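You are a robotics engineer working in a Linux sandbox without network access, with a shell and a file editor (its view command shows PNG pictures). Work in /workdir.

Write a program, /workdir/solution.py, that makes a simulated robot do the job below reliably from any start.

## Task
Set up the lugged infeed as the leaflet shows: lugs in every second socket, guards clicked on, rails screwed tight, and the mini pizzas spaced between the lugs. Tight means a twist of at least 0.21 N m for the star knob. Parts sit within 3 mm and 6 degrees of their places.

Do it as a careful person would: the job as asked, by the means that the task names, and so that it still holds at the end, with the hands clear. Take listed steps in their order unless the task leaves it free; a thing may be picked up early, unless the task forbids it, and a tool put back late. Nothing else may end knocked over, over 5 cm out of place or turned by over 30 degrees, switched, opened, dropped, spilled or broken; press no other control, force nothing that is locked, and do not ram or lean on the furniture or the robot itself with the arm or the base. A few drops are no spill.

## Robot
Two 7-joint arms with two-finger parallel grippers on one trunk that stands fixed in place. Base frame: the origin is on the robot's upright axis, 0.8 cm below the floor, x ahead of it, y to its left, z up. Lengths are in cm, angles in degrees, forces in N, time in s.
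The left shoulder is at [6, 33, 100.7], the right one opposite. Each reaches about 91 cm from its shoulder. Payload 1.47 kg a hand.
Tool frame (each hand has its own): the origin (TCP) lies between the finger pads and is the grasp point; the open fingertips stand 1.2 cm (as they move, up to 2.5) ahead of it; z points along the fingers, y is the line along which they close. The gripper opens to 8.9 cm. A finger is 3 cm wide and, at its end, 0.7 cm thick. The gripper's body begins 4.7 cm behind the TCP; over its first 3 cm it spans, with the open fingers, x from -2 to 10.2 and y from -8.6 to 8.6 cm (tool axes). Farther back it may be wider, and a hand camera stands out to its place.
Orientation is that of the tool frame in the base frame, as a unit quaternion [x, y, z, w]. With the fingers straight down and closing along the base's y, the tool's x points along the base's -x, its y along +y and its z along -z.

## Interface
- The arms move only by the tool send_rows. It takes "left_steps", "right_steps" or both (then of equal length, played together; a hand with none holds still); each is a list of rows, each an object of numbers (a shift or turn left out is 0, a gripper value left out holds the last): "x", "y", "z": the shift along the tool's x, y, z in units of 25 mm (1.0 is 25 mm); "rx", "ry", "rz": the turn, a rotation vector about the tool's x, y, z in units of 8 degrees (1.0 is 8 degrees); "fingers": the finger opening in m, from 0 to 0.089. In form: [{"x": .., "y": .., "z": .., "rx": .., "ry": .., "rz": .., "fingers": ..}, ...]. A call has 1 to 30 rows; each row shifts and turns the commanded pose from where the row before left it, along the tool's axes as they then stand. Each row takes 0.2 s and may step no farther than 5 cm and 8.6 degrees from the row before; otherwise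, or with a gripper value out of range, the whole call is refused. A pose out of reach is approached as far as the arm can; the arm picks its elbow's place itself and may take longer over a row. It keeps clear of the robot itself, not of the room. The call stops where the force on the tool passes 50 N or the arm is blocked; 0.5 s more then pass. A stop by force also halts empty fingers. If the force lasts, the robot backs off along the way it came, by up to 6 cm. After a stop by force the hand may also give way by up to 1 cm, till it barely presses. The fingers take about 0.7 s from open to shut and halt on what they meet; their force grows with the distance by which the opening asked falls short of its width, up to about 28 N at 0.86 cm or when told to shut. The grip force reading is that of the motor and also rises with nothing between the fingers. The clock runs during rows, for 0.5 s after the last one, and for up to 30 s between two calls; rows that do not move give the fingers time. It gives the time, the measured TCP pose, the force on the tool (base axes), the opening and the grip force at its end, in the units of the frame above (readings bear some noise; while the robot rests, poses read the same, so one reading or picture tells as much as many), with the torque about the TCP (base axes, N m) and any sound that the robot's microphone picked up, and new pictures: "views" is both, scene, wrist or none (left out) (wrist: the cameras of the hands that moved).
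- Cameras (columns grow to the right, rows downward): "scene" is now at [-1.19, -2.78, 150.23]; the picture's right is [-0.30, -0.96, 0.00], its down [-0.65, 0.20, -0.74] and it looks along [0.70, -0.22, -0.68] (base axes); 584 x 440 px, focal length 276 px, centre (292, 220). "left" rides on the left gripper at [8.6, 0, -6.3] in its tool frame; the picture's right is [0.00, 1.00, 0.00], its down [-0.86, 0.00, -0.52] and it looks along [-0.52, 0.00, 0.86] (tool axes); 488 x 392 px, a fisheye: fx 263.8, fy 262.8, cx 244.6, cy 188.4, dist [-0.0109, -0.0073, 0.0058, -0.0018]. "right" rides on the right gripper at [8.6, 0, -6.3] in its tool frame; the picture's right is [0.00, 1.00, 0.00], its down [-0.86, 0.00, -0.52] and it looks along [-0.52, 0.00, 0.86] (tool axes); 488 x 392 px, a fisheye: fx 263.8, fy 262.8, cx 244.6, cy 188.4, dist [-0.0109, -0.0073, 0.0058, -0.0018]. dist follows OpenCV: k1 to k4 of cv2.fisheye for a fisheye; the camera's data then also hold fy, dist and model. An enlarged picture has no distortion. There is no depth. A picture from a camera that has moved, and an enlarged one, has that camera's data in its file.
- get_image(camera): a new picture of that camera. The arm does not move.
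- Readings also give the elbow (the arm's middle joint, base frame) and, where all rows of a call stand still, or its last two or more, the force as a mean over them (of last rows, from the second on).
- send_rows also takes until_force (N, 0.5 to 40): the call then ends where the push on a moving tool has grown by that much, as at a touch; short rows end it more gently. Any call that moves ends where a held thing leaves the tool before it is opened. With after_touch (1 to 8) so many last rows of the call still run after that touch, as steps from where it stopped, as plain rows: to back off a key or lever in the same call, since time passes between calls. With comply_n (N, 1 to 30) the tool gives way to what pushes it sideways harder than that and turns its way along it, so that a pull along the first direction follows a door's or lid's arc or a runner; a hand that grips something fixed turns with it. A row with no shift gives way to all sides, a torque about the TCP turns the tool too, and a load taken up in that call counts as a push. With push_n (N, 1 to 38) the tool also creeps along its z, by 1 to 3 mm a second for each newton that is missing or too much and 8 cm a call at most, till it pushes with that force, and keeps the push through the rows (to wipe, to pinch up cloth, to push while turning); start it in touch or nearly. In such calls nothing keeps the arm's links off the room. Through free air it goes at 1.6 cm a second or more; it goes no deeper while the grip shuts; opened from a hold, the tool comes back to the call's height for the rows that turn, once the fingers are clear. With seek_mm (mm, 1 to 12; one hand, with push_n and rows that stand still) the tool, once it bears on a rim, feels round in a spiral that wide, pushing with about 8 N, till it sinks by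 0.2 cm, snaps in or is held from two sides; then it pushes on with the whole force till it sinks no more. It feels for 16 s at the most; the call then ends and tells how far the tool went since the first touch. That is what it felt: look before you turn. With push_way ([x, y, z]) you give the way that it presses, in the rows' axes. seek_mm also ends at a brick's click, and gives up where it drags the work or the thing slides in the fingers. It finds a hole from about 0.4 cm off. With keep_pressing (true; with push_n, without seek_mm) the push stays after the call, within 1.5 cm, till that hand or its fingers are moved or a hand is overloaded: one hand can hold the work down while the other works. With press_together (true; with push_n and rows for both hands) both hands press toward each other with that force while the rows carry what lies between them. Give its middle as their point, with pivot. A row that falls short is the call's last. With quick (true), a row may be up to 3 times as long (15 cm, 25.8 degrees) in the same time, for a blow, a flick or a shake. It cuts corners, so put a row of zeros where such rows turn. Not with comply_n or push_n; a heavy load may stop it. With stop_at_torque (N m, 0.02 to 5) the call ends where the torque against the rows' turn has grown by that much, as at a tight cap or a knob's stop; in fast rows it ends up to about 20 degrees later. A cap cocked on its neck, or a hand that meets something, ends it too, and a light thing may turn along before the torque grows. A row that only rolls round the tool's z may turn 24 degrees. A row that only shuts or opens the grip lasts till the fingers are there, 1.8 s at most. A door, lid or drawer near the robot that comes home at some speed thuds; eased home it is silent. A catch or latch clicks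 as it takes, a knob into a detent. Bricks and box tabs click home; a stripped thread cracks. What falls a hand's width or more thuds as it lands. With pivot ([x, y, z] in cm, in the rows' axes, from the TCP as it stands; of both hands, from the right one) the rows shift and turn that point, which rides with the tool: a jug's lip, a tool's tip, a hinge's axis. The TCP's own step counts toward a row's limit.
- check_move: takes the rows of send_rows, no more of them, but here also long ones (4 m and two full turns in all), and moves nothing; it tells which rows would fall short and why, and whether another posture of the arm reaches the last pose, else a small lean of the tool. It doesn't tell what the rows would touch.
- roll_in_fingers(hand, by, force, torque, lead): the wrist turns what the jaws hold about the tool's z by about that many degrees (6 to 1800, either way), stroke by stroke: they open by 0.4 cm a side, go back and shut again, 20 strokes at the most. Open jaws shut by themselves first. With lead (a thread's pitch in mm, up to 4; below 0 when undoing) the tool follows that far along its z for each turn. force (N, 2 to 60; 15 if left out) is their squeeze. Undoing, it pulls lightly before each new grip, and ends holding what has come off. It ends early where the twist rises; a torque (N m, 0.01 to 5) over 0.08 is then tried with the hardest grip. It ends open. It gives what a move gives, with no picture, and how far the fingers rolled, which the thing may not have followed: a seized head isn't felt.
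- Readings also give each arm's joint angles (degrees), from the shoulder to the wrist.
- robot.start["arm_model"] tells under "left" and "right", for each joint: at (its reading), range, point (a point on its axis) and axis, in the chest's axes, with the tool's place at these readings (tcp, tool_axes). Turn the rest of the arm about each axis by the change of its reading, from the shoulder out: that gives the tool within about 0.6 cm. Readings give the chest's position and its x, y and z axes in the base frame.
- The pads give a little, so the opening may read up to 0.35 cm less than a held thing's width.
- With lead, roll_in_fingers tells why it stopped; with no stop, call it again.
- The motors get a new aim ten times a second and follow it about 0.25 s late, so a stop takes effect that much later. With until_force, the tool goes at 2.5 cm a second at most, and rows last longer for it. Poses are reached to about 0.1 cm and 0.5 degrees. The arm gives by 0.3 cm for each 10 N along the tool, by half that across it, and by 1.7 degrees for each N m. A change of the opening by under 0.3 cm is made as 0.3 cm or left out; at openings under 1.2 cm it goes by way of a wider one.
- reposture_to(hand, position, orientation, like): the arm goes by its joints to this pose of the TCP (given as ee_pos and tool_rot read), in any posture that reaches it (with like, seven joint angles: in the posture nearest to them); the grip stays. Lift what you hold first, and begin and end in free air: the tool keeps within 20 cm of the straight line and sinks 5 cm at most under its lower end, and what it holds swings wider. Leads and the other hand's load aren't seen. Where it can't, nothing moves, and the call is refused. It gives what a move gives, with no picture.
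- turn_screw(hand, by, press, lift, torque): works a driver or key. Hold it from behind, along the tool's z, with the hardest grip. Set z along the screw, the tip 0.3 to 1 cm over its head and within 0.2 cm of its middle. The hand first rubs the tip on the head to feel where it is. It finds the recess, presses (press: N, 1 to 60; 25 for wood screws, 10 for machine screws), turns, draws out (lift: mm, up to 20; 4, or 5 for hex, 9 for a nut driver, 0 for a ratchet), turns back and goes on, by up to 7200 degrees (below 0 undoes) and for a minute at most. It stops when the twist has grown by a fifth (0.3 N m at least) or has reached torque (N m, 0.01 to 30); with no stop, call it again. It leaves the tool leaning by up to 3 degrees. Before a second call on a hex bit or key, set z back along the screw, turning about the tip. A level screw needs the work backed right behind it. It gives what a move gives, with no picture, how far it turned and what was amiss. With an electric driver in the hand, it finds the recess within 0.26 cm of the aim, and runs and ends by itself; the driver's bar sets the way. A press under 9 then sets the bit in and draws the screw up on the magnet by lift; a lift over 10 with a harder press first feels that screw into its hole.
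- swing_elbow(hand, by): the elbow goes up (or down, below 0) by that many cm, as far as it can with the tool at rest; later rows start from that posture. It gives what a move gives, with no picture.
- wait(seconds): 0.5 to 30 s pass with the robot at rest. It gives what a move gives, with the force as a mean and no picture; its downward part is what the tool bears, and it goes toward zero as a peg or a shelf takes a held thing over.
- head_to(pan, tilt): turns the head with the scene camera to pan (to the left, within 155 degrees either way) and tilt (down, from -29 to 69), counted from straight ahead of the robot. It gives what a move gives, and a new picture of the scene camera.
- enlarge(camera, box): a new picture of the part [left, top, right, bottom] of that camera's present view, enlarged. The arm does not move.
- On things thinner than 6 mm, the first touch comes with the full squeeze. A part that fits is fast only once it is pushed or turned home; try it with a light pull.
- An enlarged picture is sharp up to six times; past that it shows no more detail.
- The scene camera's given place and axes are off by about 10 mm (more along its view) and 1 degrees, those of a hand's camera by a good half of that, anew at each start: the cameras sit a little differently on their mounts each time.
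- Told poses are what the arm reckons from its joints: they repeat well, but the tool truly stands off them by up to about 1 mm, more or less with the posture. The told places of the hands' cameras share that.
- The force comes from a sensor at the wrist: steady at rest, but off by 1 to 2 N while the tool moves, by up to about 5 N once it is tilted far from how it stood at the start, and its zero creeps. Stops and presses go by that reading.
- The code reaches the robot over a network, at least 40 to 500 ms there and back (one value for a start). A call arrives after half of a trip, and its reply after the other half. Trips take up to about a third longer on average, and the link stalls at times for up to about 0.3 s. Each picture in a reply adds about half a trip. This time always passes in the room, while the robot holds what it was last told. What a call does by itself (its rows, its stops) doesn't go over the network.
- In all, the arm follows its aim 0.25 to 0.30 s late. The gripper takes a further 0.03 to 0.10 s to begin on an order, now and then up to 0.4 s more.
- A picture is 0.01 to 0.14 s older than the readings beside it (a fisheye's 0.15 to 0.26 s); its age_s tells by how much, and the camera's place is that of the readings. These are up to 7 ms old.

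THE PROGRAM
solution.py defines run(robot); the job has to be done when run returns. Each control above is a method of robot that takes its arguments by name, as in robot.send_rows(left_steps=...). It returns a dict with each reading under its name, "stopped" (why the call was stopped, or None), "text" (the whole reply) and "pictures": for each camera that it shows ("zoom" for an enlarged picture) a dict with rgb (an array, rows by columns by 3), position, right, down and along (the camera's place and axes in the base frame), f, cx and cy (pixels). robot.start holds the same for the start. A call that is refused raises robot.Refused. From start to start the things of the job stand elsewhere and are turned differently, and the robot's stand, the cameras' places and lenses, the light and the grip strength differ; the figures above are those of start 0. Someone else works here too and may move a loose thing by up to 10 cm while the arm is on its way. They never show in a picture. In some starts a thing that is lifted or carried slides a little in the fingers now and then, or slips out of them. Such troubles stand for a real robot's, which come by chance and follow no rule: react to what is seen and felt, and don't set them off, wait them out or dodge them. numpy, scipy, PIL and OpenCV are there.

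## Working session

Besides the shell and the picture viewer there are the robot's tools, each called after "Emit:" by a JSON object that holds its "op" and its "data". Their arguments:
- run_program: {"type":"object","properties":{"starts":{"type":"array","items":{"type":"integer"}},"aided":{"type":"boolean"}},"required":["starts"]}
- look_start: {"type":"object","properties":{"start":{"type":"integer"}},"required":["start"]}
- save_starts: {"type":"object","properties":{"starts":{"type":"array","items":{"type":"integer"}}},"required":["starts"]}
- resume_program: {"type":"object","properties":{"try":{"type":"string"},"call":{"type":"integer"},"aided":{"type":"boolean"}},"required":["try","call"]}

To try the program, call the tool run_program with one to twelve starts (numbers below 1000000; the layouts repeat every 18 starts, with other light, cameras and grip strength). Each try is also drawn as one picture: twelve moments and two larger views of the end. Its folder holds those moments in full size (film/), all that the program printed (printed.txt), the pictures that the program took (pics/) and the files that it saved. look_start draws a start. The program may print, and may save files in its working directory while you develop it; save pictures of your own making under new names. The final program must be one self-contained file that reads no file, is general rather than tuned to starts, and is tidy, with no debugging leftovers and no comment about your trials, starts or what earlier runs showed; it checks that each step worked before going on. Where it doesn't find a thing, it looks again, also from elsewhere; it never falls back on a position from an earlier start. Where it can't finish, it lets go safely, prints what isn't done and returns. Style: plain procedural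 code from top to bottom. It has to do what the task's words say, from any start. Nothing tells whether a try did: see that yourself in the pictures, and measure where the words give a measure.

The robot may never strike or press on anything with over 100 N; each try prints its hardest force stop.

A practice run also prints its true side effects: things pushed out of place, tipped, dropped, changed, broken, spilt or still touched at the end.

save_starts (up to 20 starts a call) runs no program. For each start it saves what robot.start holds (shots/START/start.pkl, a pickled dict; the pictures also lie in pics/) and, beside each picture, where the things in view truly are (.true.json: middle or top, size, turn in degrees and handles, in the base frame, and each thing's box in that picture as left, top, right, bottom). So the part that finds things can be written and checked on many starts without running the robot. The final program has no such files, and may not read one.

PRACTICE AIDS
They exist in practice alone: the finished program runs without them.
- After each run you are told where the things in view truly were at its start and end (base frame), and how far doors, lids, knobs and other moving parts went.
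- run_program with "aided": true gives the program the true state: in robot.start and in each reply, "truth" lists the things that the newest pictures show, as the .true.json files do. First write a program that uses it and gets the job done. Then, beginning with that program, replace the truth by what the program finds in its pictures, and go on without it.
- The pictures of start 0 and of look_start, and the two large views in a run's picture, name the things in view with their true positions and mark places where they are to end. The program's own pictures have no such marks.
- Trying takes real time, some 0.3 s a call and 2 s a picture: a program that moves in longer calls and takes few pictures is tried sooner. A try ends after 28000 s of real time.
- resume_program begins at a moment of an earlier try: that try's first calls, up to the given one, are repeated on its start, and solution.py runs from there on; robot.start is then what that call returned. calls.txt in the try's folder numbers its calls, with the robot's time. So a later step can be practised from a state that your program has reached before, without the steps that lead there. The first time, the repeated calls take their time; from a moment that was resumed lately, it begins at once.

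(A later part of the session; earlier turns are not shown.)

```bash
cd /workdir && cat src/b_views.py src/c_bed.py
```

```text
# ---------------------------------------------------------------- pictures

def gripper_solids(opening):
    """The gripper's outline as convex pieces in the tool frame; the two pads come first."""
    half, tip = opening / 2, tip_ahead(opening)
    finger = [box(1.5, (half, half + 0.7), (tip - 3.5, tip)),
              box(1.6, (half + 0.3, half + 1.3), (tip - 4.0, tip - 1.1)),
              np.r_[box(1.8, (half, half + 1.4), (tip - 4.1,)),
                    box(1.8, (half, half + 3.5), (tip - 6.05,))],
              box(1.8, (half, 0.72 * half + 5.4), (tip - 7.5, tip - 6.3))]
    return ([piece * (1, side, 1) for piece in finger for side in (1, -1)]
            + [box((-2.5, 4.0), 4.9, (-6.0, -4.7)), box((4.0, 10.2), 2.5, (-6.0, -4.7)),
               box(4.2, 4.2, (-16.0, -7.7))])


def project(view, points, precision=np.float32):
    """The pixels at which a view shows these points."""
    lens = view.lens
    x, y, z = np.moveaxis(apply(inv(view.pose), points), -1, 0)
    if lens.get("model") == "fisheye":
        radius = np.hypot(x, y) + 1e-9
        angle = np.minimum(np.arctan2(radius, z), 1.5)
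        scale = angle * np.polyval([*lens["dist"][::-1], 1], angle ** 2) / radius
    else:
        scale = np.sign(lens["f"]) / np.maximum(z * np.sign(lens["f"]), 1e-3)
    return np.stack([lens["cx"] + lens["f"] * x * scale,
                     lens["cy"] + lens.get("fy", lens["f"]) * y * scale], -1).astype(precision)


def sample(image, pixels, outside=0):
    return cv2.remap(image.astype(np.float32), pixels[..., 0], pixels[..., 1], cv2.INTER_LINEAR,
                     borderValue=outside)


def silhouette(view, solids, pose, margin=0):
    """The pixels that convex pieces cover."""
    canvas = np.zeros(view.rgb.shape[:2], np.uint8)
    for solid in solids:
        hull = cv2.convexHull(project(view, apply(pose, solid)))
        cv2.fillConvexPoly(canvas, np.round(hull * 16).astype(np.int32), 1, shift=4)
    return cv2.dilate(canvas, disc(margin)) > 0


def disc(radius):
    return cv2.getStructuringElement(cv2.MORPH_ELLIPSE, (2 * radius + 1, 2 * radius + 1))


def told_pose(picture):
    axes = np.column_stack([picture["right"], picture["down"], picture["along"]])
    return frame(picture["position"], Rotation.from_matrix(axes).as_rotvec(degrees=True))


def scene_view(picture):
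    return SimpleNamespace(lens=picture, rgb=picture["rgb"], pose=told_pose(picture),
                           hidden=np.zeros(picture["rgb"].shape[:2], bool))


def hand_view(arm, picture):
    """A hand camera's picture with its true place, even colours and the gripper masked."""
    view = scene_view(picture)
    view.rgb = (picture["rgb"] * arm.gain).astype(np.float32)
    view.told = view.pose
    view.pose = view.told @ arm.mount
    view.tool = view.told @ inv(arm.camera)
    view.hidden = silhouette(view, gripper_solids(arm.opening)[:8], view.tool, 3)
    rows, columns = np.indices(view.hidden.shape)
    view.hidden |= rows > picture["cy"] + 0.6 * picture["f"]
    view.hidden |= np.hypot(rows - picture["cy"], columns - picture["cx"]) > picture["f"]
    return view


def look(arm):
    return hand_view(arm, arm.robot.get_image(camera=arm.name)["pictures"][arm.name])


def look_closely(arm, points):
    """An enlarged view that just holds these points."""
    whole = SimpleNamespace(lens=arm.lens, pose=arm.pose @ arm.camera @ arm.mount)
    size = np.array(arm.lens["rgb"].shape[1::-1])
    pixels = np.clip(project(whole, points), 0, size)
    half = np.clip(np.ptp(pixels, axis=0).max() / 2, 45, 150)
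    middle = np.clip((pixels.min(0) + pixels.max(0)) / 2, half, size - half)
    reply = arm.robot.enlarge(camera=arm.name, box=[int(v) for v in (*middle - half, *middle + half)])
    return hand_view(arm, reply["pictures"]["zoom"])


def plan_view(view, plane, half, scale):
    """The view redrawn square to a plane, around its origin, at so many pixels a cm."""
    xs, ys = (np.arange(-round(h * scale), round(h * scale) + 1) / scale for h in half)
    pixels = project(view, apply(plane, np.stack(np.meshgrid(xs, ys, 0.0), -1)[:, :, 0]))
    eye = apply(inv(plane), view.pose[:3, 3])
    lens = {"f": -eye[2] * scale, "cx": (eye[0] - xs[0]) * scale, "cy": (eye[1] - ys[0]) * scale}
    return SimpleNamespace(lens=lens, pose=plane @ frame(eye), rgb=sample(view.rgb, pixels),
                           hidden=sample(view.hidden, pixels, 1) > 0.01, scale=scale,
                           corner=plane @ frame((xs[0], ys[0], 0)))


def point_at(plan, column, row):
    return apply(plan.corner, (column / plan.scale, row / plan.scale, 0))


def outline(plan, solids, pose):
    """Points of the solids (in their own frame) on their visible silhouette, with its normals."""
    points, normals = [], []
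    for solid in solids:
        corners = solid[cv2.convexHull(project(plan, apply(pose, solid)), returnPoints=False)[:, 0]]
        corners = np.r_[corners, corners[:1]]
        sides = np.diff(project(plan, apply(pose, corners)), axis=0)
        run = np.r_[0, np.cumsum(norm(sides, axis=1))]
        steps = np.arange(0, run[-1], 0.12 * plan.scale)
        sides = sides[np.searchsorted(run, steps, "right") - 1]
        points.append(np.column_stack([np.interp(steps, run, axis) for axis in corners.T]))
        normals.append(sides[:, ::-1] * np.float32((1, -1)) / norm(sides, axis=1, keepdims=True))
    points, normals = np.concatenate(points), np.concatenate(normals)
    beyond = project(plan, apply(pose, points)) + 2 * normals
    free = sample(silhouette(plan, solids, pose) | plan.hidden, beyond[None], 1)[0] < 0.5
    return points[free], normals[free]


def edges_near(plan, pixels, normals, reach):
    """How far along each normal the plan's field falls most steeply, in cm; NaN where it hardly does."""
    steps = np.arange(-round(reach * plan.scale) - 1, round(reach * plan.scale) + 2, dtype=np.float32)
    inner, outer = (sample(plan.field, pixels[:, None] + (steps[:, None] + side) * normals[:, None])
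                    for side in (-0.08 * plan.scale, 0.08 * plan.scale))
    before, fall, after = ((inner - outer)[:, k:len(steps) - 2 + k] for k in range(3))
    merit = ((fall > before) & (fall >= after) & (fall > 1)) * np.abs(fall) ** 0.5
    best = np.arange(len(pixels)), (merit / (1 + (steps[1:-1] / steps[-1]) ** 2)).argmax(1)
    gaps = steps[1:-1] + (before - after) / np.minimum(2 * (before - 2 * fall + after), -1e-6)
    return np.where(merit[best] > 0, gaps[best] / plan.scale, np.nan)


def fit_outline(plans, solids, place, spreads):
    """Finds the changes for which the solids at place(changes) lie on the edges of the plans' fields.

    Gives the share of the outline that does so, and the pose.
    """
    changes, spreads = np.zeros(len(spreads)), np.array(spreads, float)
    for reach in (0.8, 0.5, 0.3, 0.2, 0.15):
        pose, traces = place(changes * spreads), []
        for plan in plans:
            points, normals = outline(plan, solids, pose)
            if len(points) < 6:
                return 0.0, pose
            pixels = project(plan, apply(pose, points))
            gaps = np.nan_to_num(edges_near(plan, pixels, normals, reach), nan=1e3)
            traces.append((plan, points, normals / plan.scale, pixels + gaps[:, None] * plan.scale * normals))

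        def misfit(trial):
            moved = place(trial * spreads)
            misses = np.concatenate([((edges - project(plan, apply(moved, points), float)) * normals).sum(1)
                                     for plan, points, normals, edges in traces]) / (0.6 * reach)
            return np.r_[misses / np.hypot(1, misses), 0.5 * trial]

        result = least_squares(misfit, changes, method="lm", max_nfev=10 * len(changes) + 10)
        changes = result.x
    return np.mean(np.abs(result.fun[:-len(changes)]) < 0.75), place(changes * spreads)


# ---------------------------------------------------------------- measuring the bed

def bed_patterns():
    """How bright the bed and how brown its chain look from above, at two pixels a cm."""
    x, y = np.abs(np.meshgrid(np.arange(-66, 67) / 2, np.arange(-22, 23) / 2))
    brown = 1.0 * ((np.abs(wrap(x, 5)) < 1.55) & (x < 27) & (y < 1.45))
    bright = 1.0 * ((x < BED_HALF[0]) & (y < BED_HALF[1])) - brown
    bright[(np.abs(x - BLOCK_X) < 1.65) & (y < 2.15)] = -1.5
    return [cv2.GaussianBlur(pattern.astype(np.float32), (0, 0), 0.7)
            for pattern in (bright, brown[20:-20, 12:-12])]


def match_bed(view, guess, leeway, yaws, heights):
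    """The score and the pose at which the bed's patterns suit a view best."""
    bright, brown = bed_patterns()
    results = []
    for yaw, height in product(yaws, heights):
        plane = guess @ upright((0, 0, height), yaw)
        plan = plan_view(view, plane, (33 + leeway, 11 + leeway), 2)
        plan.rgb[plan.hidden] = view.rgb[::8, ::8].mean((0, 1))
        grain = np.indices(plan.hidden.shape, np.float32).sum(0) % 2
        warmth = (plan.rgb[..., 0] - plan.rgb[..., 2]) / (plan.rgb.sum(2) + 30) + 0.02 * grain
        scores = (cv2.matchTemplate(plan.rgb.mean(2) + 20 * grain, bright, cv2.TM_CCOEFF_NORMED)
                  + cv2.matchTemplate(warmth[20:-20, 12:-12], brown, cv2.TM_CCOEFF_NORMED))
        _, score, _, (column, row) = cv2.minMaxLoc(scores / 2)
        middle = point_at(plan, column + 66, row + 22)
        across = bearing(middle) - 90
        results.append((score, upright(middle, across + wrap(yaw_of(plane) - across, 180))))
    return max(results, key=lambda result: result[0])


def bed_in_scene(view):
    """The score and the rough pose of the bed in the scene camera's view."""
    ahead = apply(upright((0, 0, WORK_HEIGHT), bearing(view.pose[:3, 2])), (65, 0, 0))
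    _, bed = match_bed(view, upright(ahead), 40, np.arange(0, 180, 2.5), (-6, -3, 0, 3))
    return match_bed(view, bed, 6, np.arange(-2, 2.1, 0.5), range(-4, 5))


def socket_middle(view, guess):
    """The middle of the empty socket's brown top near a pose, or None."""
    plan = plan_view(view, guess, (3.8, 3.8), 30)
    red, _, blue = cv2.split(cv2.GaussianBlur(plan.rgb, (0, 0), 1.2) + 5)
    brown = (red > 1.1 * blue) & (red < 1.9 * blue) & ~plan.hidden
    if brown.mean() < 0.06:
        return None
    brown &= np.abs(np.log(red / np.percentile(red[brown], 60))) < 0.16
    x, y = np.abs(np.meshgrid(*[np.arange(-55, 56) / 30] * 2))
    ring = (x < 1.55) & (y < 1.45) & ((x > 0.67) | (y > 0.88))
    scores = cv2.matchTemplate(np.float32(brown), np.float32(1.5 * ring - 0.5), cv2.TM_CCORR)
    scores = cv2.GaussianBlur(scores, (0, 0), 2) / ring.sum()
    _, score, _, (column, row) = cv2.minMaxLoc(scores)
    if score < 0.62 or plan.hidden[row:row + 111, column:column + 111].any():
        return None
    row, column = ndimage.center_of_mass(np.maximum(scores - 0.95 * score, 0))
    return point_at(plan, column + 55, row + 55)


def socket_marks(view, bed):
    """The empty sockets in a view: their places in the bed frame, and where they seem to be."""
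    marks = [((x, 0, 0), socket_middle(view, bed @ frame((x, 0, 0)))) for x in SOCKET_XS]
    marks = [mark for mark in marks if mark[1] is not None]
    return np.reshape(marks, (-1, 2, 3)).transpose(1, 0, 2)


def adjust(arm, sightings):
    """Solves for the camera's mount and the bed's pose; gives the usual misfit in cm."""
    def unpack(values):
        return frame(values[:3], values[3:6]), arm.bed @ upright(values[6:9], values[9])

    def misses(values):
        mount, bed = unpack(values)
        found = []
        for (view, places, marks), sag in zip(sightings, values[10:].reshape(-1, 3)):
            rays = apply(inv(view.pose), marks)
            expected = apply(inv(view.told @ mount), apply(bed, places) + sag)
            found.append(np.cross(expected, rays / norm(rays, axis=1, keepdims=True)))
        return np.concatenate(found)

    spreads = np.r_[[0.6] * 6, [20] * 4, [0.035] * 3 * len(sightings)]
    values = least_squares(lambda v: np.r_[misses(v).ravel() / 0.025, v / spreads],
                           np.zeros(len(spreads)), loss="soft_l1", f_scale=2, x_scale=0.1).x
    misfit = np.median(norm(misses(values), axis=1))
    arm.mount, arm.bed = unpack(values)
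    return misfit


def viewpoint(arm, place, height, turn=0, tilt=20, back=0):
    """A tool pose with the camera this high over a place in the bed frame, looking back at it."""
    point = apply(arm.bed, place)
    heading = yaw_of(arm.bed) + 90 + turn
    tilt = np.clip(norm((point - arm.shoulder)[:2]) - 30, 0, tilt)
    pose = tool_pose((0, 0, 0), heading, lean(tilt, heading))
    eye = apply(upright(point, heading), (back, 0, height))
    return within_reach(arm, shifted(pose, eye - (pose @ arm.camera)[:3, 3]))


def find_bed(robot, arms):
    """The bed's rough pose, from the scene camera once the arms are out of its way."""
    pan, tilt = robot.start["head pan, tilt"]
    for arm in arms:
        arm.bed = upright((0, 0, WORK_HEIGHT), pan) @ upright((65, 0, 0), -90)
        park(arm)
    for turn in (0, -30, 30, -60, 60):
        reply = robot.head_to(pan=pan + turn, tilt=48 if turn else tilt)
        score, bed = bed_in_scene(scene_view(reply["pictures"]["scene"]))
        if score > 0.48:
            return bed
    raise Unfinished("the infeed was not found")


def calibrate(arm):
    """Measures the bed with this arm's camera, and with it how that camera sits on the hand."""
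    near = [x for x in SOCKET_XS[1:-1] if norm((apply(arm.bed, (x, 0, 0)) - arm.shoulder)[:2]) < 80]
    first, middle, last = near[0], np.mean(near), near[-1]
    for x, height in ((middle, 33), (first, 28), (last, 28)):
        go(arm, viewpoint(arm, (x, 0, 0), height, tilt=28), FULL_OPENING)
        view = look(arm)
        score, bed = match_bed(view, arm.bed, 14, np.arange(-5, 5.1), np.arange(-6, 6.1, 0.5))
        if score > 0.45:
            break
    else:
        raise Unfinished("the infeed was not found from above")
    table = plan_view(view, bed @ frame((x, 14, TABLE_Z)), (15, 3), 2)
    arm.bed, arm.gain = bed, TABLE_COLOUR / np.median(table.rgb[~table.hidden], axis=0)
    view = hand_view(arm, view.lens)
    sightings = [(view, *socket_marks(view, arm.bed))]
    for x, turn, tilt, back in ((middle, 0, 35, -3), (first, 0, 0, 7), (last, 0, 0, 7),
                                (last, 90, 0, 7), (first, 90, 0, 7),
                                (first, -90, 0, 7), (last, -90, 0, 7)):
        adjust(arm, sightings)
        go(arm, viewpoint(arm, (x, 0, 0), 16, turn, tilt, back), FULL_OPENING)
        view = look_closely(arm, apply(arm.bed, box((x - 7.5, x + 7.5), 2.5, (0,))))
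        sightings.append((view, *socket_marks(view, arm.bed)))
    if sum(len(marks) > 1 for _, _, marks in sightings) < 5 or adjust(arm, sightings) > 0.06:
        raise Unfinished("the infeed could not be measured")
```

```bash
cd /workdir && cat src/d_parts.py
```

```text
# ---------------------------------------------------------------- finding the parts

def rings(*profile, middle=(0, 0)):
    """Points on a round body, given as pairs of radius and height."""
    angles = np.radians(np.arange(0, 360, 15))
    return np.array([(middle[0] + radius * np.cos(a), middle[1] + radius * np.sin(a), z)
                     for radius, z in profile for a in angles])


def channels(plan):
    return cv2.split(cv2.GaussianBlur(plan.rgb, (0, 0), max(0.6, 0.04 * plan.scale)) + 5)


def blueness(red, green, blue):
    """Like the four that follow: a field that falls at the part's edge, and the part's pixels."""
    return 10 * np.log((blue + 20) / (red + 20)), (blue > 1.65 * red) & (blue > 1.33 * green)


def yellowness(red, green, blue):
    yellow = (green > 1.4 * blue) & (green > blue + 30) & (np.abs(red / green - 1.16) < 0.22)
    return 12 * np.minimum(np.log((red + 10) / (blue + 10)), 1.0), yellow


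def greenness(red, green, blue):
    return (green - red) / 7, (green > 1.27 * red) & (green > 1.12 * blue) & (blue > 0.95 * red)


def brownness(red, green, blue):
    baked = (np.maximum(red, green) > 1.35 * blue) & (red > 0.95 * blue)
    return 8 * np.log((red + 20) / (blue + 20)), ndimage.binary_fill_holes(baked)


def blackness(red, green, blue):
    warmth = np.log(red / blue)
    field = 20 * np.clip(warmth, -0.22, -0.04) - 12 * np.log(green + blue + 20)
    return field, (blue < 125) & (np.abs(warmth + 0.07) < 0.17)


def knob_spots(plan):
    """The pixels that are darker or less blue than all that lies a knob's radius around them."""
    red, green, blue = channels(plan)
    x, y = np.meshgrid(*[np.arange(-2.5 * plan.scale, 2.5 * plan.scale + 1) / plan.scale] * 2)
    away = np.hypot(x, y) + 1e-6
    ring = np.exp(-((away - 1.55) / 0.3) ** 2)
    scores = 0
    for field in (-12 * np.log(green + blue + 20), 80 * np.clip(np.log(red / blue), -0.22, -0.02)):
        slopes = [cv2.Sobel(field, -1, *order, scale=plan.scale / 8) for order in ((1, 0), (0, 1))]
        size = np.hypot(*slopes) + 4
        scores += np.maximum(0, sum(cv2.filter2D(slope / size, -1, -way / away * ring / ring.sum())
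                                    for slope, way in zip(slopes, (x, y))))
    return (scores > 0.22) & (scores == ndimage.maximum_filter(scores, 2 * plan.scale))


def make_kind(name, colour, solids, levels, symmetry, good, plain=None):
    """A kind of part.

    levels: the heights at which it may rest, the usual one first.
    good: the quality of fit from which it counts as seen.
    plain: the contrast that its top stays under and its underside passes.
    """
    return SimpleNamespace(name=name, colour=colour, solids=solids, levels=levels, symmetry=symmetry,
                           good=good, plain=plain, round=symmetry < 180, righted=None, flipped=False)


def toppled(kind, width, height, yaw=0, angle=90, underside=(), plain=None):
    """The kind as it lies after falling over, to be gripped across a width at its former height."""
    solids = [*kind.solids, *underside]
    fall = frame(turn=(0, angle, 0)) @ upright((0, 0, -height), yaw)
    middle = -apply(fall, np.concatenate(solids))[:, 2].min()
    fall = raised(fall, middle)
    fallen = make_kind(kind.name, kind.colour, [apply(fall, solid) for solid in solids],
                       (TABLE_Z, BOARD_Z, TRAY_Z, DECK_Z), 360, kind.good, plain)
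    fallen.righted, fallen.flipped = kind, bool(kind.righted)
    fallen.fall, fallen.width, fallen.middle = fall, width, middle
    return fallen


BLADE = np.r_[box(0.5, 1.3, (1.5, 4.48)), box(0.4, 1.4, (1.5, 4.48)), box(0.4, 1.3, (1.4, 4.58))]
PEG = box(0.4, 0.6, (0, 1.5))
STRIP = np.r_[box(22.0, (-0.2, 0.6), (1.5,)), box(22.0, (0.6,), (0.3,))]
LOBES = np.concatenate([rings((0.67, 1.42), (0.75, 1.67), (0.75, 2.45), (0.58, 2.7), middle=(x, 0))
                        for x in (-0.9, 0.9)])
STAR = [apply(upright((0, 0, 0), yaw), LOBES) for yaw in (0, 60, 120)]
HUB = rings((0.96, 0), (0.96, 1.5))
CRUST = rings((2.7, 0.2), (2.7, 1.2), (2.5, 1.7))

LUG = make_kind("lug", blueness, [BLADE], (TRAY_Z + LUG_SEAT, LUG_SEAT, DECK_Z, TABLE_Z), 180, 0.25)
GUARD = make_kind("guard", yellowness, [box(2.0, 2.5, (0, 2.0))], (TABLE_Z, BOARD_Z, TRAY_Z, DECK_Z), 180, 0.45, 1.3)
RAIL = make_kind("rail", greenness, [STRIP], (TABLE_Z, DECK_Z, 2.5), 360, 0.4)
KNOB = make_kind("knob", blackness, STAR, (TABLE_Z, BOARD_Z, TRAY_Z, DECK_Z), 60, 0.6, 2.2)
PIZZA = make_kind("pizza", brownness, [CRUST], (BOARD_Z, TABLE_Z, DECK_Z, 1.8), 15, 0.55)
KINDS = [LUG, GUARD, RAIL, KNOB, PIZZA]
LYING_GUARD = toppled(GUARD, 5.0, 1.0)
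LYING_KNOB = toppled(KNOB, 3.08, 2.05, angle=82, underside=[HUB])
FALLEN = [toppled(LUG, 2.8, 3.3, underside=[PEG]), toppled(LUG, 1.0, 3.3, 90, underside=[PEG]),
          LYING_GUARD, toppled(GUARD, 4.0, 1.0, 90), toppled(LYING_GUARD, 5.0, 2.0, plain=GUARD.plain),
          LYING_KNOB, toppled(LYING_KNOB, 3.08, LYING_KNOB.middle, angle=98, plain=KNOB.plain)]
LOOKOUTS = [(-39, -4), (-36, -14), (-18, -14), (0, -14), (18, -14), (36, -14), (42, -1),
            (-24, 17), (24, 17), (-34, 19), (34, 19), (-52, -6), (54, -6), (-20, 0), (0, 0), (20, 0)]


def bounds(kind):
    points = np.concatenate(kind.solids)
    return points.min(0), points.max(0)


def side_up_suits(view, kind, pose):
    """Whether the face that is up looks as it should: a top is plain, an underside is not."""
    shades = colours_at(view, pose, rings(*[(r, bounds(kind)[1][2]) for r in (0.1, 0.3, 0.45, 0.7, 0.85)])
                        * (*bounds(kind)[1][:2], 1)).sum(1)
    dark, light = np.percentile(shades, (8, 92))
    return kind.plain is None or (light > kind.plain * dark) == kind.flipped


def measure(views, kind, guess, spreads=(1, 1, 20)):
    """Refines a part's pose; gives the fit's quality, from 0 to 1, and the pose.

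    The spreads tell how far x, y and the turn may be off; three more also free the height and the tilt.
    """
    low, high = bounds(kind)
    middle = apply(guess, (low + high) / 2)
    half = np.maximum(high - low, high[2] - low[2])[:2] / 2 + 2.5
    plans = [plan_view(view, upright(middle, yaw_of(guess)), half, 12 if kind is RAIL else 24) for view in views]
    plans = [plan for plan in plans if plan.hidden[silhouette(plan, kind.solids, guess)].mean() < 0.45]
    if len(plans) <= len(views) / 2:
        return 0.0, guess
    for plan in plans:
        plan.field, plan.coloured = kind.colour(*channels(plan))

    def place(change):
        x, y, turn, z, *tilt = np.r_[change, 0, 0, 0][:6]
        return shifted(turned(guess, (*tilt, turn * (kind is not PIZZA)), middle), (x, y, z))

    share, pose = fit_outline(plans, kind.solids, place, spreads)
    shown = np.concatenate([plan.coloured[silhouette(plan, kind.solids, pose) & ~plan.hidden] for plan in plans])
    share *= min(1, (1.5 if kind.flipped else 1.25) * shown.sum() / max(len(shown), 100))
    return share * (1 if side_up_suits(plans[0], kind, pose) else 0.6), pose


def blobs(view, kind, height):
    """Rough poses, at the height of their middles, of what looks like parts of a kind."""
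    low, high = bounds(kind)
    plan = plan_view(view, upright((*view.pose[:2, 3], height)), [32 if kind is RAIL else 22] * 2, 6)
    _, coloured = kind.colour(*channels(plan))
    if kind.name == "knob":
        coloured = knob_spots(plan) & (cv2.blur(np.float32(coloured), (15, 15)) > 0.55)
    labels, count = ndimage.label(coloured & ~plan.hidden)
    for label in range(1, count + 1):
        pixels = np.argwhere(labels == label)[:, ::-1]
        centre, (width, depth), angle = cv2.minAreaRect(np.float32(pixels))
        size = len(pixels) / plan.scale ** 2 / np.prod((high - low)[:2])
        whole = kind is not RAIL or abs(max(width, depth) / plan.scale - 44) < 4
        if kind.name == "knob" or (0.4 < size < 5 and whole):
            yield upright(point_at(plan, *centre), angle + 90 * ((width > depth) != (kind is RAIL)))


def colours_at(view, pose, points):
    return sample(view.rgb, project(view, apply(pose, points))[None])[0]


def with_tabs_right(job, view, bed, rail):
    """The rail's pose, turned round if its steel tabs are on the other side of the green strip.

    On the steel deck the tabs hardly show, so there a rail points the way it was last held.
    """
    tabs = box((-16, -14, 14, 16), (-3.6, -2.8, -2.0), (0.4,))
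    options = rail, rail @ upright((0, 0.4, 0), 180)
    if on_bed(inv(bed) @ rail):
        return max(options, key=lambda pose: (inv(bed @ job.astray.pose) @ pose)[0, 0])
    return max(options, key=lambda pose: np.abs(
        colours_at(view, pose, tabs) - colours_at(view, pose, tabs * (0.75, 1, 1))).sum())


def topping_of(view, pizza):
    red, green, _ = colours_at(view, pizza, rings((0.6, 1.7), (1.1, 1.7), (1.6, 1.7))).T
    return "spinach" if np.sum(green > 1.1 * red) > np.sum(red > 1.4 * green) else "pepperoni"


def masked(job, view, bed, level):
    """The view without the fitted parts, and for what lies on the table without the bed."""
    hidden = view.hidden.copy()
    for part in job.parts:
        if part.fitted and part.kind is not RAIL:
            hidden |= silhouette(view, part.kind.solids, bed @ part.pose, 1)
    if level < LUG_SEAT - 0.5:
        deck = [box((x, x + 3.1), BED_HALF[1], (DECK_Z,)) for x in np.arange(-31, 30, 3.1)]
        hidden |= silhouette(view, deck, bed, 1)
    return SimpleNamespace(**{**vars(view), "hidden": hidden})


def may_rest(job, kind, pose):
    """Whether a pose is at a level that suits what lies under it."""
    if on_bed(pose):
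        return pose[2, 3] > LUG_SEAT - 0.1
    ground = max([TABLE_Z] + [top for place, half, _, top in job.fixtures
                              if np.all(np.abs((inv(place) @ pose)[:2, 3]) < half)])
    in_tray = kind is LUG and ground != BOARD_Z and abs(pose[2, 3] - LUG.levels[0]) < 0.1
    return pose[1, 3] > TABLE_EDGE and (in_tray or abs(pose[2, 3] - ground) < 0.1)


def parts_in(job, view, bed, kind, level):
    """The parts of a kind that a view from above shows at a level, with poses in the bed frame.

    One that has gone astray may lie anyhow, so a poor fit will do, but it stays doubtful.
    """
    view, middle = masked(job, view, bed, level), np.mean(bounds(kind), axis=0)
    for blob in blobs(view, kind, bed[2, 3] + level + middle[2]):
        if not may_rest(job, kind, raised(inv(bed) @ blob, -middle[2])):
            continue
        square = yaw_of(bed) - yaw_of(blob)
        turns = {"lug": (0, square), "guard": (0, 90), "rail": (0,),
                 "knob": (0, 20, 40), "pizza": (square,)}[kind.name]
        if kind.righted and not kind.flipped:
            turns = range(0, 360, 60 if kind.name == "knob" else 90)
        quality, pose = max((measure([view], kind, blob @ upright((0, 0, 0), turn) @ frame(-middle))
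                             for turn in turns), key=lambda fit: fit[0])
        doubtful = is_astray(job, kind)
        if quality > (0.15 if doubtful and kind.name != "knob" else kind.good - 0.1 * doubtful):
            pose = with_tabs_right(job, view, bed, pose) if kind is RAIL else pose
            yield SimpleNamespace(kind=kind, pose=inv(bed) @ pose, quality=quality, doubtful=doubtful,
                                  topping=topping_of(view, pose) if kind is PIZZA else None,
                                  fitted=False, placed=False, stuck=False)


def is_astray(job, kind):
    return job.astray is not None and job.astray.kind.name == kind.name


def distance(pose, other):
    return norm(pose[:2, 3] - other[:2, 3])


def nearest_arm(job, place):
    return min(job.arms, key=lambda arm: norm(apply(arm.bed, place) - arm.shoulder))


def hover_over(arm, place, height):
    """Brings the hand's camera over a place, or as near as it gets: any view is of some use."""
    with suppress(Mishap, arm.robot.Refused):
        go(arm, viewpoint(arm, place, height, tilt=25), FULL_OPENING)


def look_down(job, x, y):
    arm = nearest_arm(job, (x, y, 0))
    hover_over(arm, (x, y, 0), 25 if on_bed(frame((x, y, 0))) else 22)
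    return look(arm), arm.bed


def is_same(part, other):
    return (part.kind.name == other.kind.name and on_bed(part.pose) == on_bed(other.pose)
            and distance(part.pose, other.pose) < 2.9)


def note_parts(job, view, bed):
    """Brings the list of parts up to date with a view from above.

    Once a part has gone astray, its kind is also looked for on other surfaces and fallen over.
    """
    seen = [part for kind in KINDS + FALLEN for level in kind.levels
            if is_astray(job, kind) or (level == kind.levels[0] and not kind.righted)
            for part in parts_in(job, view, bed, kind, level)]
    older = [part for part in job.parts if not part.fitted and distance(part.pose, inv(bed) @ view.pose) > 5]
    job.parts = [part for part in job.parts if part.fitted]
    for part in sorted(seen + older, key=lambda part: (part.doubtful, -part.quality)):
        others = job.parts + job.ghosts * part.doubtful
        if not any(is_same(part, other) for other in others):
            job.parts.append(part)


def note_board(job, view, bed):
    """Notes the blue board on which the pizzas wait."""
    plan = plan_view(view, upright((*view.pose[:2, 3], bed[2, 3] + BOARD_Z)), (25, 25), 4)
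    red, _, blue = channels(plan)
    labels, count = ndimage.label((blue > 1.6 * red) & ~plan.hidden)
    for label in range(1, count + 1):
        centre, size, angle = cv2.minAreaRect(np.float32(np.argwhere(labels == label)[:, ::-1]))
        if min(size) > 10 * plan.scale:
            job.fixtures.append((inv(bed) @ upright(point_at(plan, *centre), angle),
                                 np.array(size) / 2 / plan.scale, 0, BOARD_Z))


def surroundings(arm, part, margin):
    low, high = bounds(part.kind)
    return apply(arm.bed @ part.pose, box(*zip(low - margin, high + margin)))


def best_posture(views, bed, part):
    """The quality, the pose and the way of lying with which a part suits several views best."""
    middle = apply(bed @ part.pose, np.mean(bounds(part.kind), axis=0))
    fits = []
    for kind in KINDS + FALLEN:
        if kind.name == part.kind.name:
            turns = (0,) if kind is RAIL or kind is PIZZA else range(0, 180 if kind.flipped else kind.symmetry, 30)
            leans = [(0, 0, 0)] + [lean(25, way) for way in range(0, 360, 60) if kind is PIZZA]
            for turn, tilt, lift in product(turns, leans, (-1, 0, 1)):
                guess = frame(middle + lift * UP, tilt) @ upright((0, 0, 0), yaw_of(bed @ part.pose) + turn)
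                guess = guess @ frame(-np.mean(bounds(kind), axis=0))
                fits.append((*measure(views, kind, guess, (1, 1, 20, 1, 20, 20)), kind))
    return max(fits, key=lambda fit: fit[0] - tilt_of(fit[1]) / 400)


def levelled(kind, pose):
    """The pose laid flat on a known surface, if it nearly lies so."""
    level = min(kind.levels, key=lambda level: abs(level - pose[2, 3]))
    if tilt_of(pose) > 12 or abs(level - pose[2, 3]) > 0.4:
        return pose
    x, y, _ = apply(pose, (0, 0, np.mean(bounds(kind), axis=0)[2]))
    return upright((x, y, level), yaw_of(pose))


def examine(job, part):
    """Looks at a doubtful part from three sides, to see whether it is one and how it lies."""
    arm, views = nearest_arm(job, part.pose[:3, 3]), []
    away = -1 if part.pose[1, 3] < 4 else 1
    for aside in ((0, 0), (-6, 4 * away), (6, 4 * away)):
        hover_over(arm, (*part.pose[:2, 3] + aside, 0), 26 if part.kind is RAIL else 17)
        view = look(arm) if part.kind is RAIL else look_closely(arm, surroundings(arm, part, 2))
        views.append(masked(job, view, arm.bed, part.pose[2, 3]))
    quality, pose, kind = best_posture(views, arm.bed, part)
    if quality > 0.66:
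        part.kind, part.pose, part.doubtful = kind, levelled(kind, inv(arm.bed) @ pose), False
    else:
        job.ghosts.append(part)
        forget(job, part)


def forget(job, part):
    job.parts = [other for other in job.parts if other is not part]


def on_bed(pose):
    return bool(np.all(np.abs(pose[:2, 3]) < BED_HALF))


def find(job, kind, goal, topping=None):
    """The loose part of a kind that suits a goal best; searches the table if none is known.

    Parts on the bed are in the way and come first, those that no hand got at come last.
    """
    usual = {"lug": (-39, -4), "rail": goal[:2, 3], "pizza": (42, -1)}.get(kind.name, (goal[0, 3], -99))
    start = job.astray.pose[:2, 3] if is_astray(job, kind) else usual
    spots = sorted(LOOKOUTS, key=lambda spot: norm(np.subtract(spot, start)))
    while True:
        loose = [part for part in job.parts
                 if part.kind.name == kind.name and part.topping == topping and not part.fitted]
        part = min(loose, default=None, key=lambda part: (
            part.stuck, not on_bed(part.pose), -part.quality if part.doubtful else distance(part.pose, goal)))
        if part and part.doubtful:
            examine(job, part)
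        elif part:
            return part
        elif spots:
            note_parts(job, *look_down(job, *spots.pop(0)))
        elif not is_astray(job, kind):
            job.astray, spots = SimpleNamespace(kind=kind, pose=goal), list(LOOKOUTS)
        else:
            raise Unfinished(f"a {kind.name} was not found")
```

```bash
cd /workdir && cat src/e_plan.py src/g_rails.py src/x_run.py
```

```text
# ---------------------------------------------------------------- choosing grasps

HEADINGS = np.arange(0, 360, 15)
PITCHES = (0, 4, -4, 8, -8, 12, -12, 16, -16, 22, -22, 30, -30, 38, -38, 52, 60)
NUDGES = ((0, 0, 0), (0.6, 0, 0), (-0.6, 0, 0), (0, 0, 0.35))
STYLES = list(product(PITCHES, NUDGES))


def grasp_of(kind, heading, pitch, nudge):
    """How the tool holds a part from a heading in the part's frame, or None if it can't."""
    slant = ahead = 1.5 * np.sin(np.radians(pitch))
    if kind.righted and heading % 180 == 0:
        width, room, tips, ahead = kind.width, 1.2, max(kind.middle - abs(slant), 0.25), 0
    elif pitch > 40:
        return None
    elif kind is LUG and heading % 180 == 90:
        width, room, tips = 1.0, 1.3, 2.6
    elif kind is GUARD and heading % 90 == 0:
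        width, room, tips = 4.0 if heading % 180 else 5.0, 1.2, 0.5
    elif kind is KNOB:
        width, room, tips = 3.08, 1.3, 1.35
    elif kind is PIZZA:
        width, room, tips = 5.4, 0.5, 0.3
    else:
        return None
    pose = tool_pose((ahead, 0, tips + abs(slant)), 0, lean(pitch, 0)) @ frame((0, 0, -tip_ahead(width)))
    return SimpleNamespace(pose=upright((0, 0, 0), heading) @ shifted(pose, nudge), width=width, opening=width + room)


@cache
def gripper_points(opening):
    """Points all over the lower faces of the gripper."""
    steps = [np.linspace(0, 1, count)[:, None] for count in (5, 9)]
    points = []
    for solid in gripper_solids(opening):
        corners = solid[np.lexsort(solid.T)]
        a, b, c, _ = corners[-4:]
        share = steps[int(norm(b - a) > 5)]
        points += [a + share * (b - a) + across * (c - a) for across in share]
        points += [low + share * (high - low) for low, high in zip(corners[-4:], corners[:4])]
    return np.concatenate(points)


def bulk(kind):
    """Points all through a part."""
    solids = kind.solids + {"lug": [PEG], "knob": [HUB]}.get(kind.name, []) * (not kind.righted)
    corners = np.concatenate(solids)
    grid = box(*np.linspace(corners.min(0) + 0.05, corners.max(0) - 0.05, 9).T)
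    return grid[np.any([Delaunay(solid).find_simplex(grid) >= 0 for solid in solids], axis=0)]


def obstacles(job, but=None):
    """All that stands on the table, as columns: pose, half size, corner radius, top."""
    columns = [(np.eye(4), BED_HALF, 0, DECK_Z)] + job.fixtures
    for x, y in product((-1, 1), repeat=2):
        columns += [(upright((x * STUD_X, y * STUD_Y, 0)), (0, 0), 0.4, STUD_TOP),
                    (upright((x * 26, y * 9, 0)), (2, 1.3), 0, TABLE_Z + 0.8),
                    (upright((x * BLOCK_X, y, 0)), (1.65, 1.15), 0, 1.5)]
    for part in job.parts:
        if part is not but:
            points = apply(part.pose, np.concatenate(part.kind.solids))
            centre, size, yaw = cv2.minAreaRect(np.float32(points[:, :2]))
            radius = min(size) / 2 * part.kind.round
            half = np.maximum(np.array(size) / 2, part.kind is RAIL) - radius
            columns.append((upright((*centre, 0), yaw), half, radius, points[:, 2].max()))
    return columns


def obstacles_near(job, part, pose):
    return [column for column in obstacles(job, part)
            if distance(column[0], pose) < 14 + max(column[1])]


def clearance(columns, points):
    """How far sideways the points (bed frame) stay from all columns that are as high as they."""
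    least = 5.0 if points[:, 2].min() > TABLE_Z else -1.0
    for pose, half, radius, top in columns:
        low = points[points[:, 2] < top + 0.2, :2]
        if len(low):
            gaps = np.abs((low - pose[:2, 3]) @ pose[:2, :2]) - half
            least = min(least, norm(np.maximum(gaps, 0), axis=1).min() - radius)
    return least


def effort(arm, tool, hover=HOVER):
    """How awkward it is for an arm to work with the tool at a pose in the bed frame."""
    pose = arm.bed @ tool
    if tilt_of(pose) < 115 or not reaches(arm, pose, raised(pose, hover)):
        return np.inf
    roll = abs(wrap(heading_and_swing(pose)[0] - outward(arm, pose[:3, 3])))
    cramped = norm((apply(pose, (0, 0, -WRIST_BACK)) - arm.shoulder)[:2]) < 17
    return np.inf if roll > 165 or cramped else roll / 30


def grasp_costs(job, part, pose):
    """The cost of holding the part at a pose, by arm, heading and style."""
    columns = obstacles_near(job, part, pose)
    costs = np.full((len(job.arms), len(HEADINGS), len(STYLES)), np.inf)
    for (h, heading), (p, style) in product(enumerate(HEADINGS), enumerate(STYLES)):
        grasp = grasp_of(part.kind, heading, *style)
        efforts = np.array([effort(arm, pose @ grasp.pose) if grasp else np.inf for arm in job.arms])
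        if efforts.min() < np.inf:
            room = clearance(columns, apply(pose @ grasp.pose, gripper_points(grasp.opening)))
            if room > 0.15:
                costs[:, h, p] = efforts + 40 * max(0, 0.8 - room)
    return costs


def strokes_of(costs):
    """How far a knob can be turned clockwise from each centred grasp, in whole lobes."""
    free = np.cumprod([np.roll(np.isfinite(costs), k, axis=1) for k in range(1, 21)], axis=0)
    return free.sum(0) // 4 * 60 * [not any(nudge) for _, nudge in STYLES]


def best_leg(job, kind, start_costs, end, end_costs):
    """The cheapest way for one hand to take a part and set it down at the end pose."""
    own = [abs(pitch) * (1 + (kind is PIZZA)) + 20 * any(nudge) for pitch, nudge in STYLES]
    own = own + np.abs(wrap(HEADINGS, 60))[:, None] * (kind is KNOB)
    shifts = range(0, len(HEADINGS), 1 if kind.round else kind.symmetry // 15)
    totals = np.array([start_costs + own + np.roll(end_costs, -k, axis=1) for k in shifts])
    s, a, h, p = np.unravel_index(totals.argmin(), totals.shape)
    return SimpleNamespace(cost=totals.min(), arm=job.arms[a], grasp=grasp_of(kind, HEADINGS[h], *STYLES[p]),
                           end=end @ upright((0, 0, 0), 15 * shifts[s]), final=False,
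                           index=(a, (h + shifts[s]) % len(HEADINGS), p))


def stopovers(job, part, kind):
    """Free places where a part can wait, lying as a kind, for the other hand or another grasp."""
    if kind.righted:
        places = [upright((x, y, z), yaw) for x, (y, z), yaw in
                  product((-21, -8, 0, 8, 21), ((-5.3, DECK_Z), (FRONT_Y, TABLE_Z)), (0, 180))]
    else:
        places = {"lug": [upright((x, 0, LUG_SEAT)) for x in (0, -10, 10)],
                  "guard": [upright((x, -5.3, DECK_Z), 90) for x in (-8, 0, 8)],
                  "knob": [upright((x, -STUD_Y, DECK_Z)) for x in (-8, 0, 8)],
                  "pizza": [upright((x, FRONT_Y, TABLE_Z)) for x in (0, -10, 10)]}[kind.name]
    columns, body = obstacles(job, part)[1:], np.concatenate(kind.solids) * 0.9 + 0.1 * UP
    return [place for place in places if clearance(columns, apply(place, body)) > 0]


def cheapest(legs):
    return min(legs, key=lambda leg: leg.cost, default=SimpleNamespace(cost=np.inf))


def righting_leg(job, part, start):
    """The leg that stands a fallen part up, once it has been laid out where that can be done."""
    kind = part.kind
    ends = [place @ upright((0, 0, 0), yaw) @ inv(kind.fall) for place in stopovers(job, part, kind.righted)
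            for yaw in range(0, 360, 180 if kind.righted is LUG else 90)]
    ends = [(end, grasp_costs(job, part, end)) for end in ends]

    def onward(costs):
        return cheapest(best_leg(job, kind, costs, *end) for end in ends)

    if part.placed and onward(start).cost < np.inf:
        return onward(start)
    legs = []
    for place in stopovers(job, part, kind):
        middle = grasp_costs(job, part, place)
        legs.append(best_leg(job, kind, start, place, middle))
        legs[-1].cost += onward(middle).cost + 0.2 * distance(place, part.pose)
    return cheapest(legs)


def route(job, part, goal, failures=0):
    """The next leg of a part's way: straight to the goal, or to a stopover.

    After failures, the grasps are shuffled more and more, so that the same one isn't tried forever.
    """
    start = grasp_costs(job, part, part.pose)
    start += job.random.uniform(0, 20 * max(failures - 1, 0), start.shape)
    if part.kind.righted:
        return righting_leg(job, part, start)
    end = grasp_costs(job, part, goal)
    strokes = strokes_of(end)
    if part.kind is KNOB:
        end = np.where(strokes > 0, end + 2000 / np.maximum(strokes, 1), np.inf)
    best = best_leg(job, part.kind, start, goal, end)
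    best.final, best.stroke = True, strokes[best.index]
    for place in stopovers(job, part, part.kind) if best.cost > end.min() + 35 else ():
        middle = grasp_costs(job, part, place)
        leg = best_leg(job, part.kind, start, place, middle)
        leg.cost += 25 + best_leg(job, part.kind, middle, goal, end).cost - 2 * min(middle.min(), 30)
        if leg.cost < best.cost - 100 * part.placed * best.final:
            best = leg
    return best


def any_grasp(job, part):
    """An arm and a grasp, out of many random ones, that get a good piece of a part between the pads."""
    columns, points = obstacles_near(job, part, part.pose), apply(part.pose, bulk(part.kind))
    options = []
    for heading, tilt, toward, ahead, depth in job.random.uniform(
            (0, 0, 0, -2.2, -2), (360, 35, 360, 2.2, 1.2), (12000, 5)):
        tips = tool_pose(points.mean(0), heading, lean(tilt, toward)) @ frame((ahead, 0, depth))
        x, y, z = apply(inv(tips), points).T
        between = y[(np.abs(x) < 1.5) & (z < 0)]
        askew = np.degrees(np.arccos(np.abs(tips[:3, 1] @ part.pose[:3, :3]).max()))
        if len(between) > 0.12 * len(points) and askew < 35:
            opening = round(np.ptp(between) + 0.9, 1)
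            tool = tips @ frame((0, between.min() + np.ptp(between) / 2, -tip_ahead(opening - 1)))
            room = clearance(columns, apply(tool, gripper_points(opening)))
            cost = askew + 0.3 * tilt - 80 * len(between) / len(points) - 100 * min(room, 0.3)
            grasp = SimpleNamespace(pose=inv(part.pose) @ tool, width=None, opening=opening)
            options += [SimpleNamespace(arm=arm, grasp=grasp, cost=cost + effort(arm, tool))
                        for arm in job.arms if room > 0]
    return cheapest(options)


# ---------------------------------------------------------------- handling the rails

RAIL_HOVER = 2.7
EASY_ROLL, MOST_ROLL = 18, 26


def bar_pinch(heading, pitch, roll):
    """A grip across the middle of the bar, with the tool rolled about the bar to reach farther."""
    middle = (0, 0, 0.75 + 0.35 * abs(np.sin(np.radians(roll))))
    pose = frame(middle, (roll, 0, 0)) @ tool_pose((0, 0, 0), heading, lean(pitch, 0))
    lowest = apply(pose, gripper_solids(2.6)[:2])[..., 2].min()
    return SimpleNamespace(pose=pose @ frame((0, 0, (0.1 - lowest) / pose[2, 2])), middle=middle,
                           roll=roll, width=1.4, opening=2.6, cost=abs(roll) + 0.2 * abs(pitch))


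def tab_pinch(x, heading, pitch):
    """A grip across a tab, whose sides stay square to the pads however far the tool leans."""
    slant = 1.5 * np.sin(np.radians(pitch))
    tip = (x, -2.6 - slant * (heading < 0), 0.1 + slant)
    pose = tool_pose(tip, heading, lean(pitch, heading)) @ frame((0, 0, -tip_ahead(4.2)))
    return SimpleNamespace(pose=pose, middle=tip, roll=0, width=3.0, opening=4.2, cost=pitch)


def workable(job, rail, arm, tool, opening):
    return (effort(arm, tool, RAIL_HOVER) < np.inf and
            clearance(obstacles(job, rail), apply(raised(tool, 0.3), gripper_points(opening))) > 0.3)


def first_holds(job, rail, pose, pinches):
    """The arms and pinches that work on the rail at a pose, the easiest first."""
    options = sorted(product(job.arms, pinches), key=lambda option: option[1].cost + 0.1 * effort(
        option[0], pose @ option[1].pose, RAIL_HOVER))
    return ((arm, pinch) for arm, pinch in options if workable(job, rail, arm, pose @ pinch.pose, pinch.opening))


def rail_legs(job, rail, way, pinches, end_for):
    """The ways to take the rail to an end pose, where the tool is rolled as little as it can be."""
    for arm, pinch in first_holds(job, rail, rail.pose, pinches):
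        for roll in sorted(range(-MOST_ROLL, MOST_ROLL + 1, 2), key=abs)[:1 if way is drag_rail else None]:
            tool = end_for(arm) @ turned(pinch.pose, (roll - pinch.roll, 0, 0), pinch.middle)
            if workable(job, rail, arm, tool, pinch.opening):
                yield SimpleNamespace(arm=arm, pinch=pinch, way=way, end=end_for(arm), tool=arm.bed @ tool)


def rail_routes(job, rail, goal):
    """A rail is dragged within easy reach, carried to the deck, and from there set on its studs."""
    rolls = range(-MOST_ROLL, MOST_ROLL + 1, 2)
    if abs(rail.pose[1, 3] - goal[1, 3]) < 1.5 and norm(turn_of(inv(goal) @ rail.pose)) < 3:
        pinches = [bar_pinch(*style) for style in product((0, 180), PITCHES[:11], rolls)]
        yield from rail_legs(job, rail, seat_rail, pinches, lambda arm: goal)
    lifts = [bar_pinch(heading, 0, roll) for heading, roll in product((0, 180), rolls)]
    drags = [tab_pinch(*style) for style in product((-STUD_X, STUD_X), (90, -90), range(0, 56, 4))]

    def strain(pose):
        roll = next((pinch.cost for _, pinch in first_holds(job, rail, pose, lifts)), np.inf)
        return max(roll, EASY_ROLL - 4) + 0.3 * distance(pose, rail.pose)

    present = strain(rail.pose)
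    if present > EASY_ROLL:
        (x, y), yaw = rail.pose[:2, 3], 180 * round(yaw_of(rail.pose) / 180)
        places = [upright((x + np.sign(x) * shift, new_y, TABLE_Z), yaw) for shift, new_y in
                  product(range(0, 15, 2), np.arange(11.8 if yaw else 15.2, 18, 0.9))]
        for cost, place in sorted(((strain(place), place) for place in places), key=lambda pair: pair[0]):
            if cost < present - 3:
                yield from rail_legs(job, rail, drag_rail, drags, lambda arm: place)
    yield from rail_legs(job, rail, carry_rail, lifts, lambda arm: shifted(goal, (10 * arm.side, 0.18 * goal[1, 3], 0)))


def survey_rail(arm, rail):
    """Measures a rail from high enough to see both its ends."""
    hover_over(arm, rail.pose[:3, 3], 25)
    quality, pose = measure([look(arm)], RAIL, arm.bed @ rail.pose, (1, 1, 3))
    if quality < 0.4:
        raise Mishap("the rail is not where it was")
    rail.pose = inv(arm.bed) @ pose


def pinch_rail(arm, rail, pinch):
    """Feels for the surface beside the rail with the fingertips, and shuts them."""
    tool = arm.bed @ rail.pose @ pinch.pose
    go(arm, within_reach(arm, raised(tool, HOVER)), pinch.opening)
    strip = box(pinch.middle[0] + np.linspace(-2.5, 2.5, 9), (0.2,), (1.5,))
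    if greenness(*colours_at(look(arm), arm.bed @ rail.pose, strip).T + 5)[1].mean() < 0.5:
        raise Mishap("the rail is not where it was")
    settle(arm, raised(tool, RAIL_HOVER))
    if lower(arm, tool, 3, 0.6) > 0.35:
        raise Mishap("the fingers met something")
    move(arm, arm.aim @ frame((0, 0, 0.6 * np.tan(np.radians(abs(pinch.roll))) - 0.1)))
    close_on(arm, pinch.width)


def drag_rail(arm, leg):
    if not move(arm, raised(leg.tool, arm.aim[2, 3] + 0.1 - leg.tool[2, 3]), 0.4, until_force=15):
        raise Mishap("the rail is stuck")


def carry_rail(arm, leg):
    """Lifts the rail over the lugs, turns it round there if need be, and lays it on the deck."""
    heading = heading_and_swing(leg.tool)[0]
    half_turns = round((heading_and_swing(arm.aim)[0] - heading) / 180)
    over = apply(arm.bed, (leg.end[0, 3], -RAIL_Y, 9.5))
    move(arm, within_reach(arm, raised(arm.aim, 3)), 0.3)
    for pose in (tool_pose(over, heading + 180 * half_turns), tool_pose(over, heading), raised(leg.tool, 2)):
        travel(arm, within_reach(arm, pose), 7, 2)
    lower(arm, leg.tool, 4, 0.8)


def seat_rail(arm, leg):
    move(arm, raised(arm.aim, RAIL_HOVER), 0.5)
    move(arm, raised(leg.tool, RAIL_HOVER), 1)
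    feel_in(arm, leg.tool, STUD_TOP - DECK_Z, 0.35, 3, (-2, -1, 0, 1, 2))


def fit_rail(job, goal, side):
    """Brings the rail from one side of the table to its goal and checks that it lies there."""
    for _ in range(12):
        rail = find(job, RAIL, upright((25 * side, 17, 0)))
        arm = nearest_arm(job, rail.pose[:3, 3])
        try:
            survey_rail(arm, rail)
            ends = apply(inv(goal) @ rail.pose, box(STUD_X, (0,), (0,))) - box(STUD_X, (0,), (0,))
            if np.all(np.abs(ends) < (0.6, 0.35, 0.6)):
                rail.pose, rail.fitted = goal, True
                return
            leg = next(rail_routes(job, rail, goal), None)
            if leg is None:
                raise Unfinished("no hand can get at a rail")
            arm = leg.arm
            pinch_rail(arm, rail, leg.pinch)
            leg.way(arm, leg)
            rail.pose, rail.placed = leg.end, True
            let_go(arm, leg.pinch.opening)
        except (Mishap, job.robot.Refused) as trouble:
            recover(job, arm, rail, trouble)
    raise Unfinished("a rail could not be fitted")


# ---------------------------------------------------------------- the job

def get_ready(job):
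    """Finds and measures the infeed, and surveys the parts around it."""
    bed = find_bed(job.robot, job.hands)
    for arm in job.hands:
        arm.bed = bed
    for arm in job.hands[::-1]:
        if norm((apply(bed, (10 * arm.side, 0, 0)) - arm.shoulder)[:2]) < 80:
            calibrate(arm)
            job.arms.append(arm)
    if not job.arms:
        raise Unfinished("the infeed is out of reach")
    for x, y in LOOKOUTS[6::-1]:
        view, bed = look_down(job, x, y)
        if not job.fixtures:
            note_board(job, view, bed)
        note_parts(job, view, bed)


def fit_lugs(job):
    find(job, LUG, np.eye(4))
    lugs = np.array([part.pose[:3, 3] for part in job.parts if part.kind is LUG])
    middle, half = (lugs.max(0) + lugs.min(0)) / 2, np.ptp(lugs, axis=0)[:2] / 2 + 2.6
    job.fixtures.append((upright(middle), half, 0, TABLE_Z + 2))
    for x in SOCKET_XS[::-2]:
        fit(job, LUG, upright((x, 0, LUG_SEAT)))


def fit_guards(job):
    for x in (BLOCK_X, -BLOCK_X):
        fit(job, GUARD, upright((x, 0, DECK_Z)))


def fit_rails(job):
    near_side = nearest_arm(job, (0, 0, 0)).side
    fit_rail(job, upright((0, RAIL_Y, DECK_Z), 180), near_side)
    fit_rail(job, upright((0, -RAIL_Y, DECK_Z)), -near_side)


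def fit_knobs(job):
    for x, y in product((STUD_X, -STUD_X), (STUD_Y, -STUD_Y)):
        fit(job, KNOB, upright((x, y, KNOB_SEAT)))


def still_at(job, part, goal):
    """Whether a part that only lies in its place is still there; if not, it counts as loose again."""
    arm = nearest_arm(job, goal[:3, 3])
    part.fitted = False
    try:
        inspect(job, arm, part, from_above=True)
        part.fitted = distance(part.pose, goal) < 0.24
    except Mishap as trouble:
        recover(job, arm, part, trouble)
    return part.fitted


def place_pizzas(job):
    """Sets a pizza between each two lugs, the toppings in turn, and looks them all over at the end."""
    goals = [upright((x, 0, DECK_Z)) for x in SOCKET_XS[1::2]]
    pizzas = [None] * len(goals)
    for _ in range(4):
        gaps = [k for k, goal in enumerate(goals) if not (pizzas[k] and still_at(job, pizzas[k], goal))]
        if not gaps:
            return
        for k in gaps:
            pizzas[k] = fit(job, PIZZA, goals[k], "spinach" if k % 2 else "pepperoni")
    raise Unfinished("the pizzas did not stay in their places")


def run(robot):
    left, right = hands = [make_arm(robot, name) for name in SHOULDERS]
    left.other, right.other = right, left
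    job = SimpleNamespace(robot=robot, hands=hands, arms=[], parts=[], fixtures=[], ghosts=[],
                          astray=None, random=np.random.default_rng(0))
    steps = {"lugs": fit_lugs, "guards": fit_guards, "rails": fit_rails,
             "star knobs": fit_knobs, "pizzas": place_pizzas}
    try:
        get_ready(job)
        for name in list(steps):
            steps[name](job)
            del steps[name]
        print("The infeed is set up.")
    except (Unfinished, Mishap, robot.Refused) as trouble:
        print(f"Stopped, since {trouble}. Not done: {', '.join(steps)}.")
    for arm in hands:
        with suppress(Mishap, robot.Refused):
            if not arm.parked:
                set_down(arm)
                park(arm)
```

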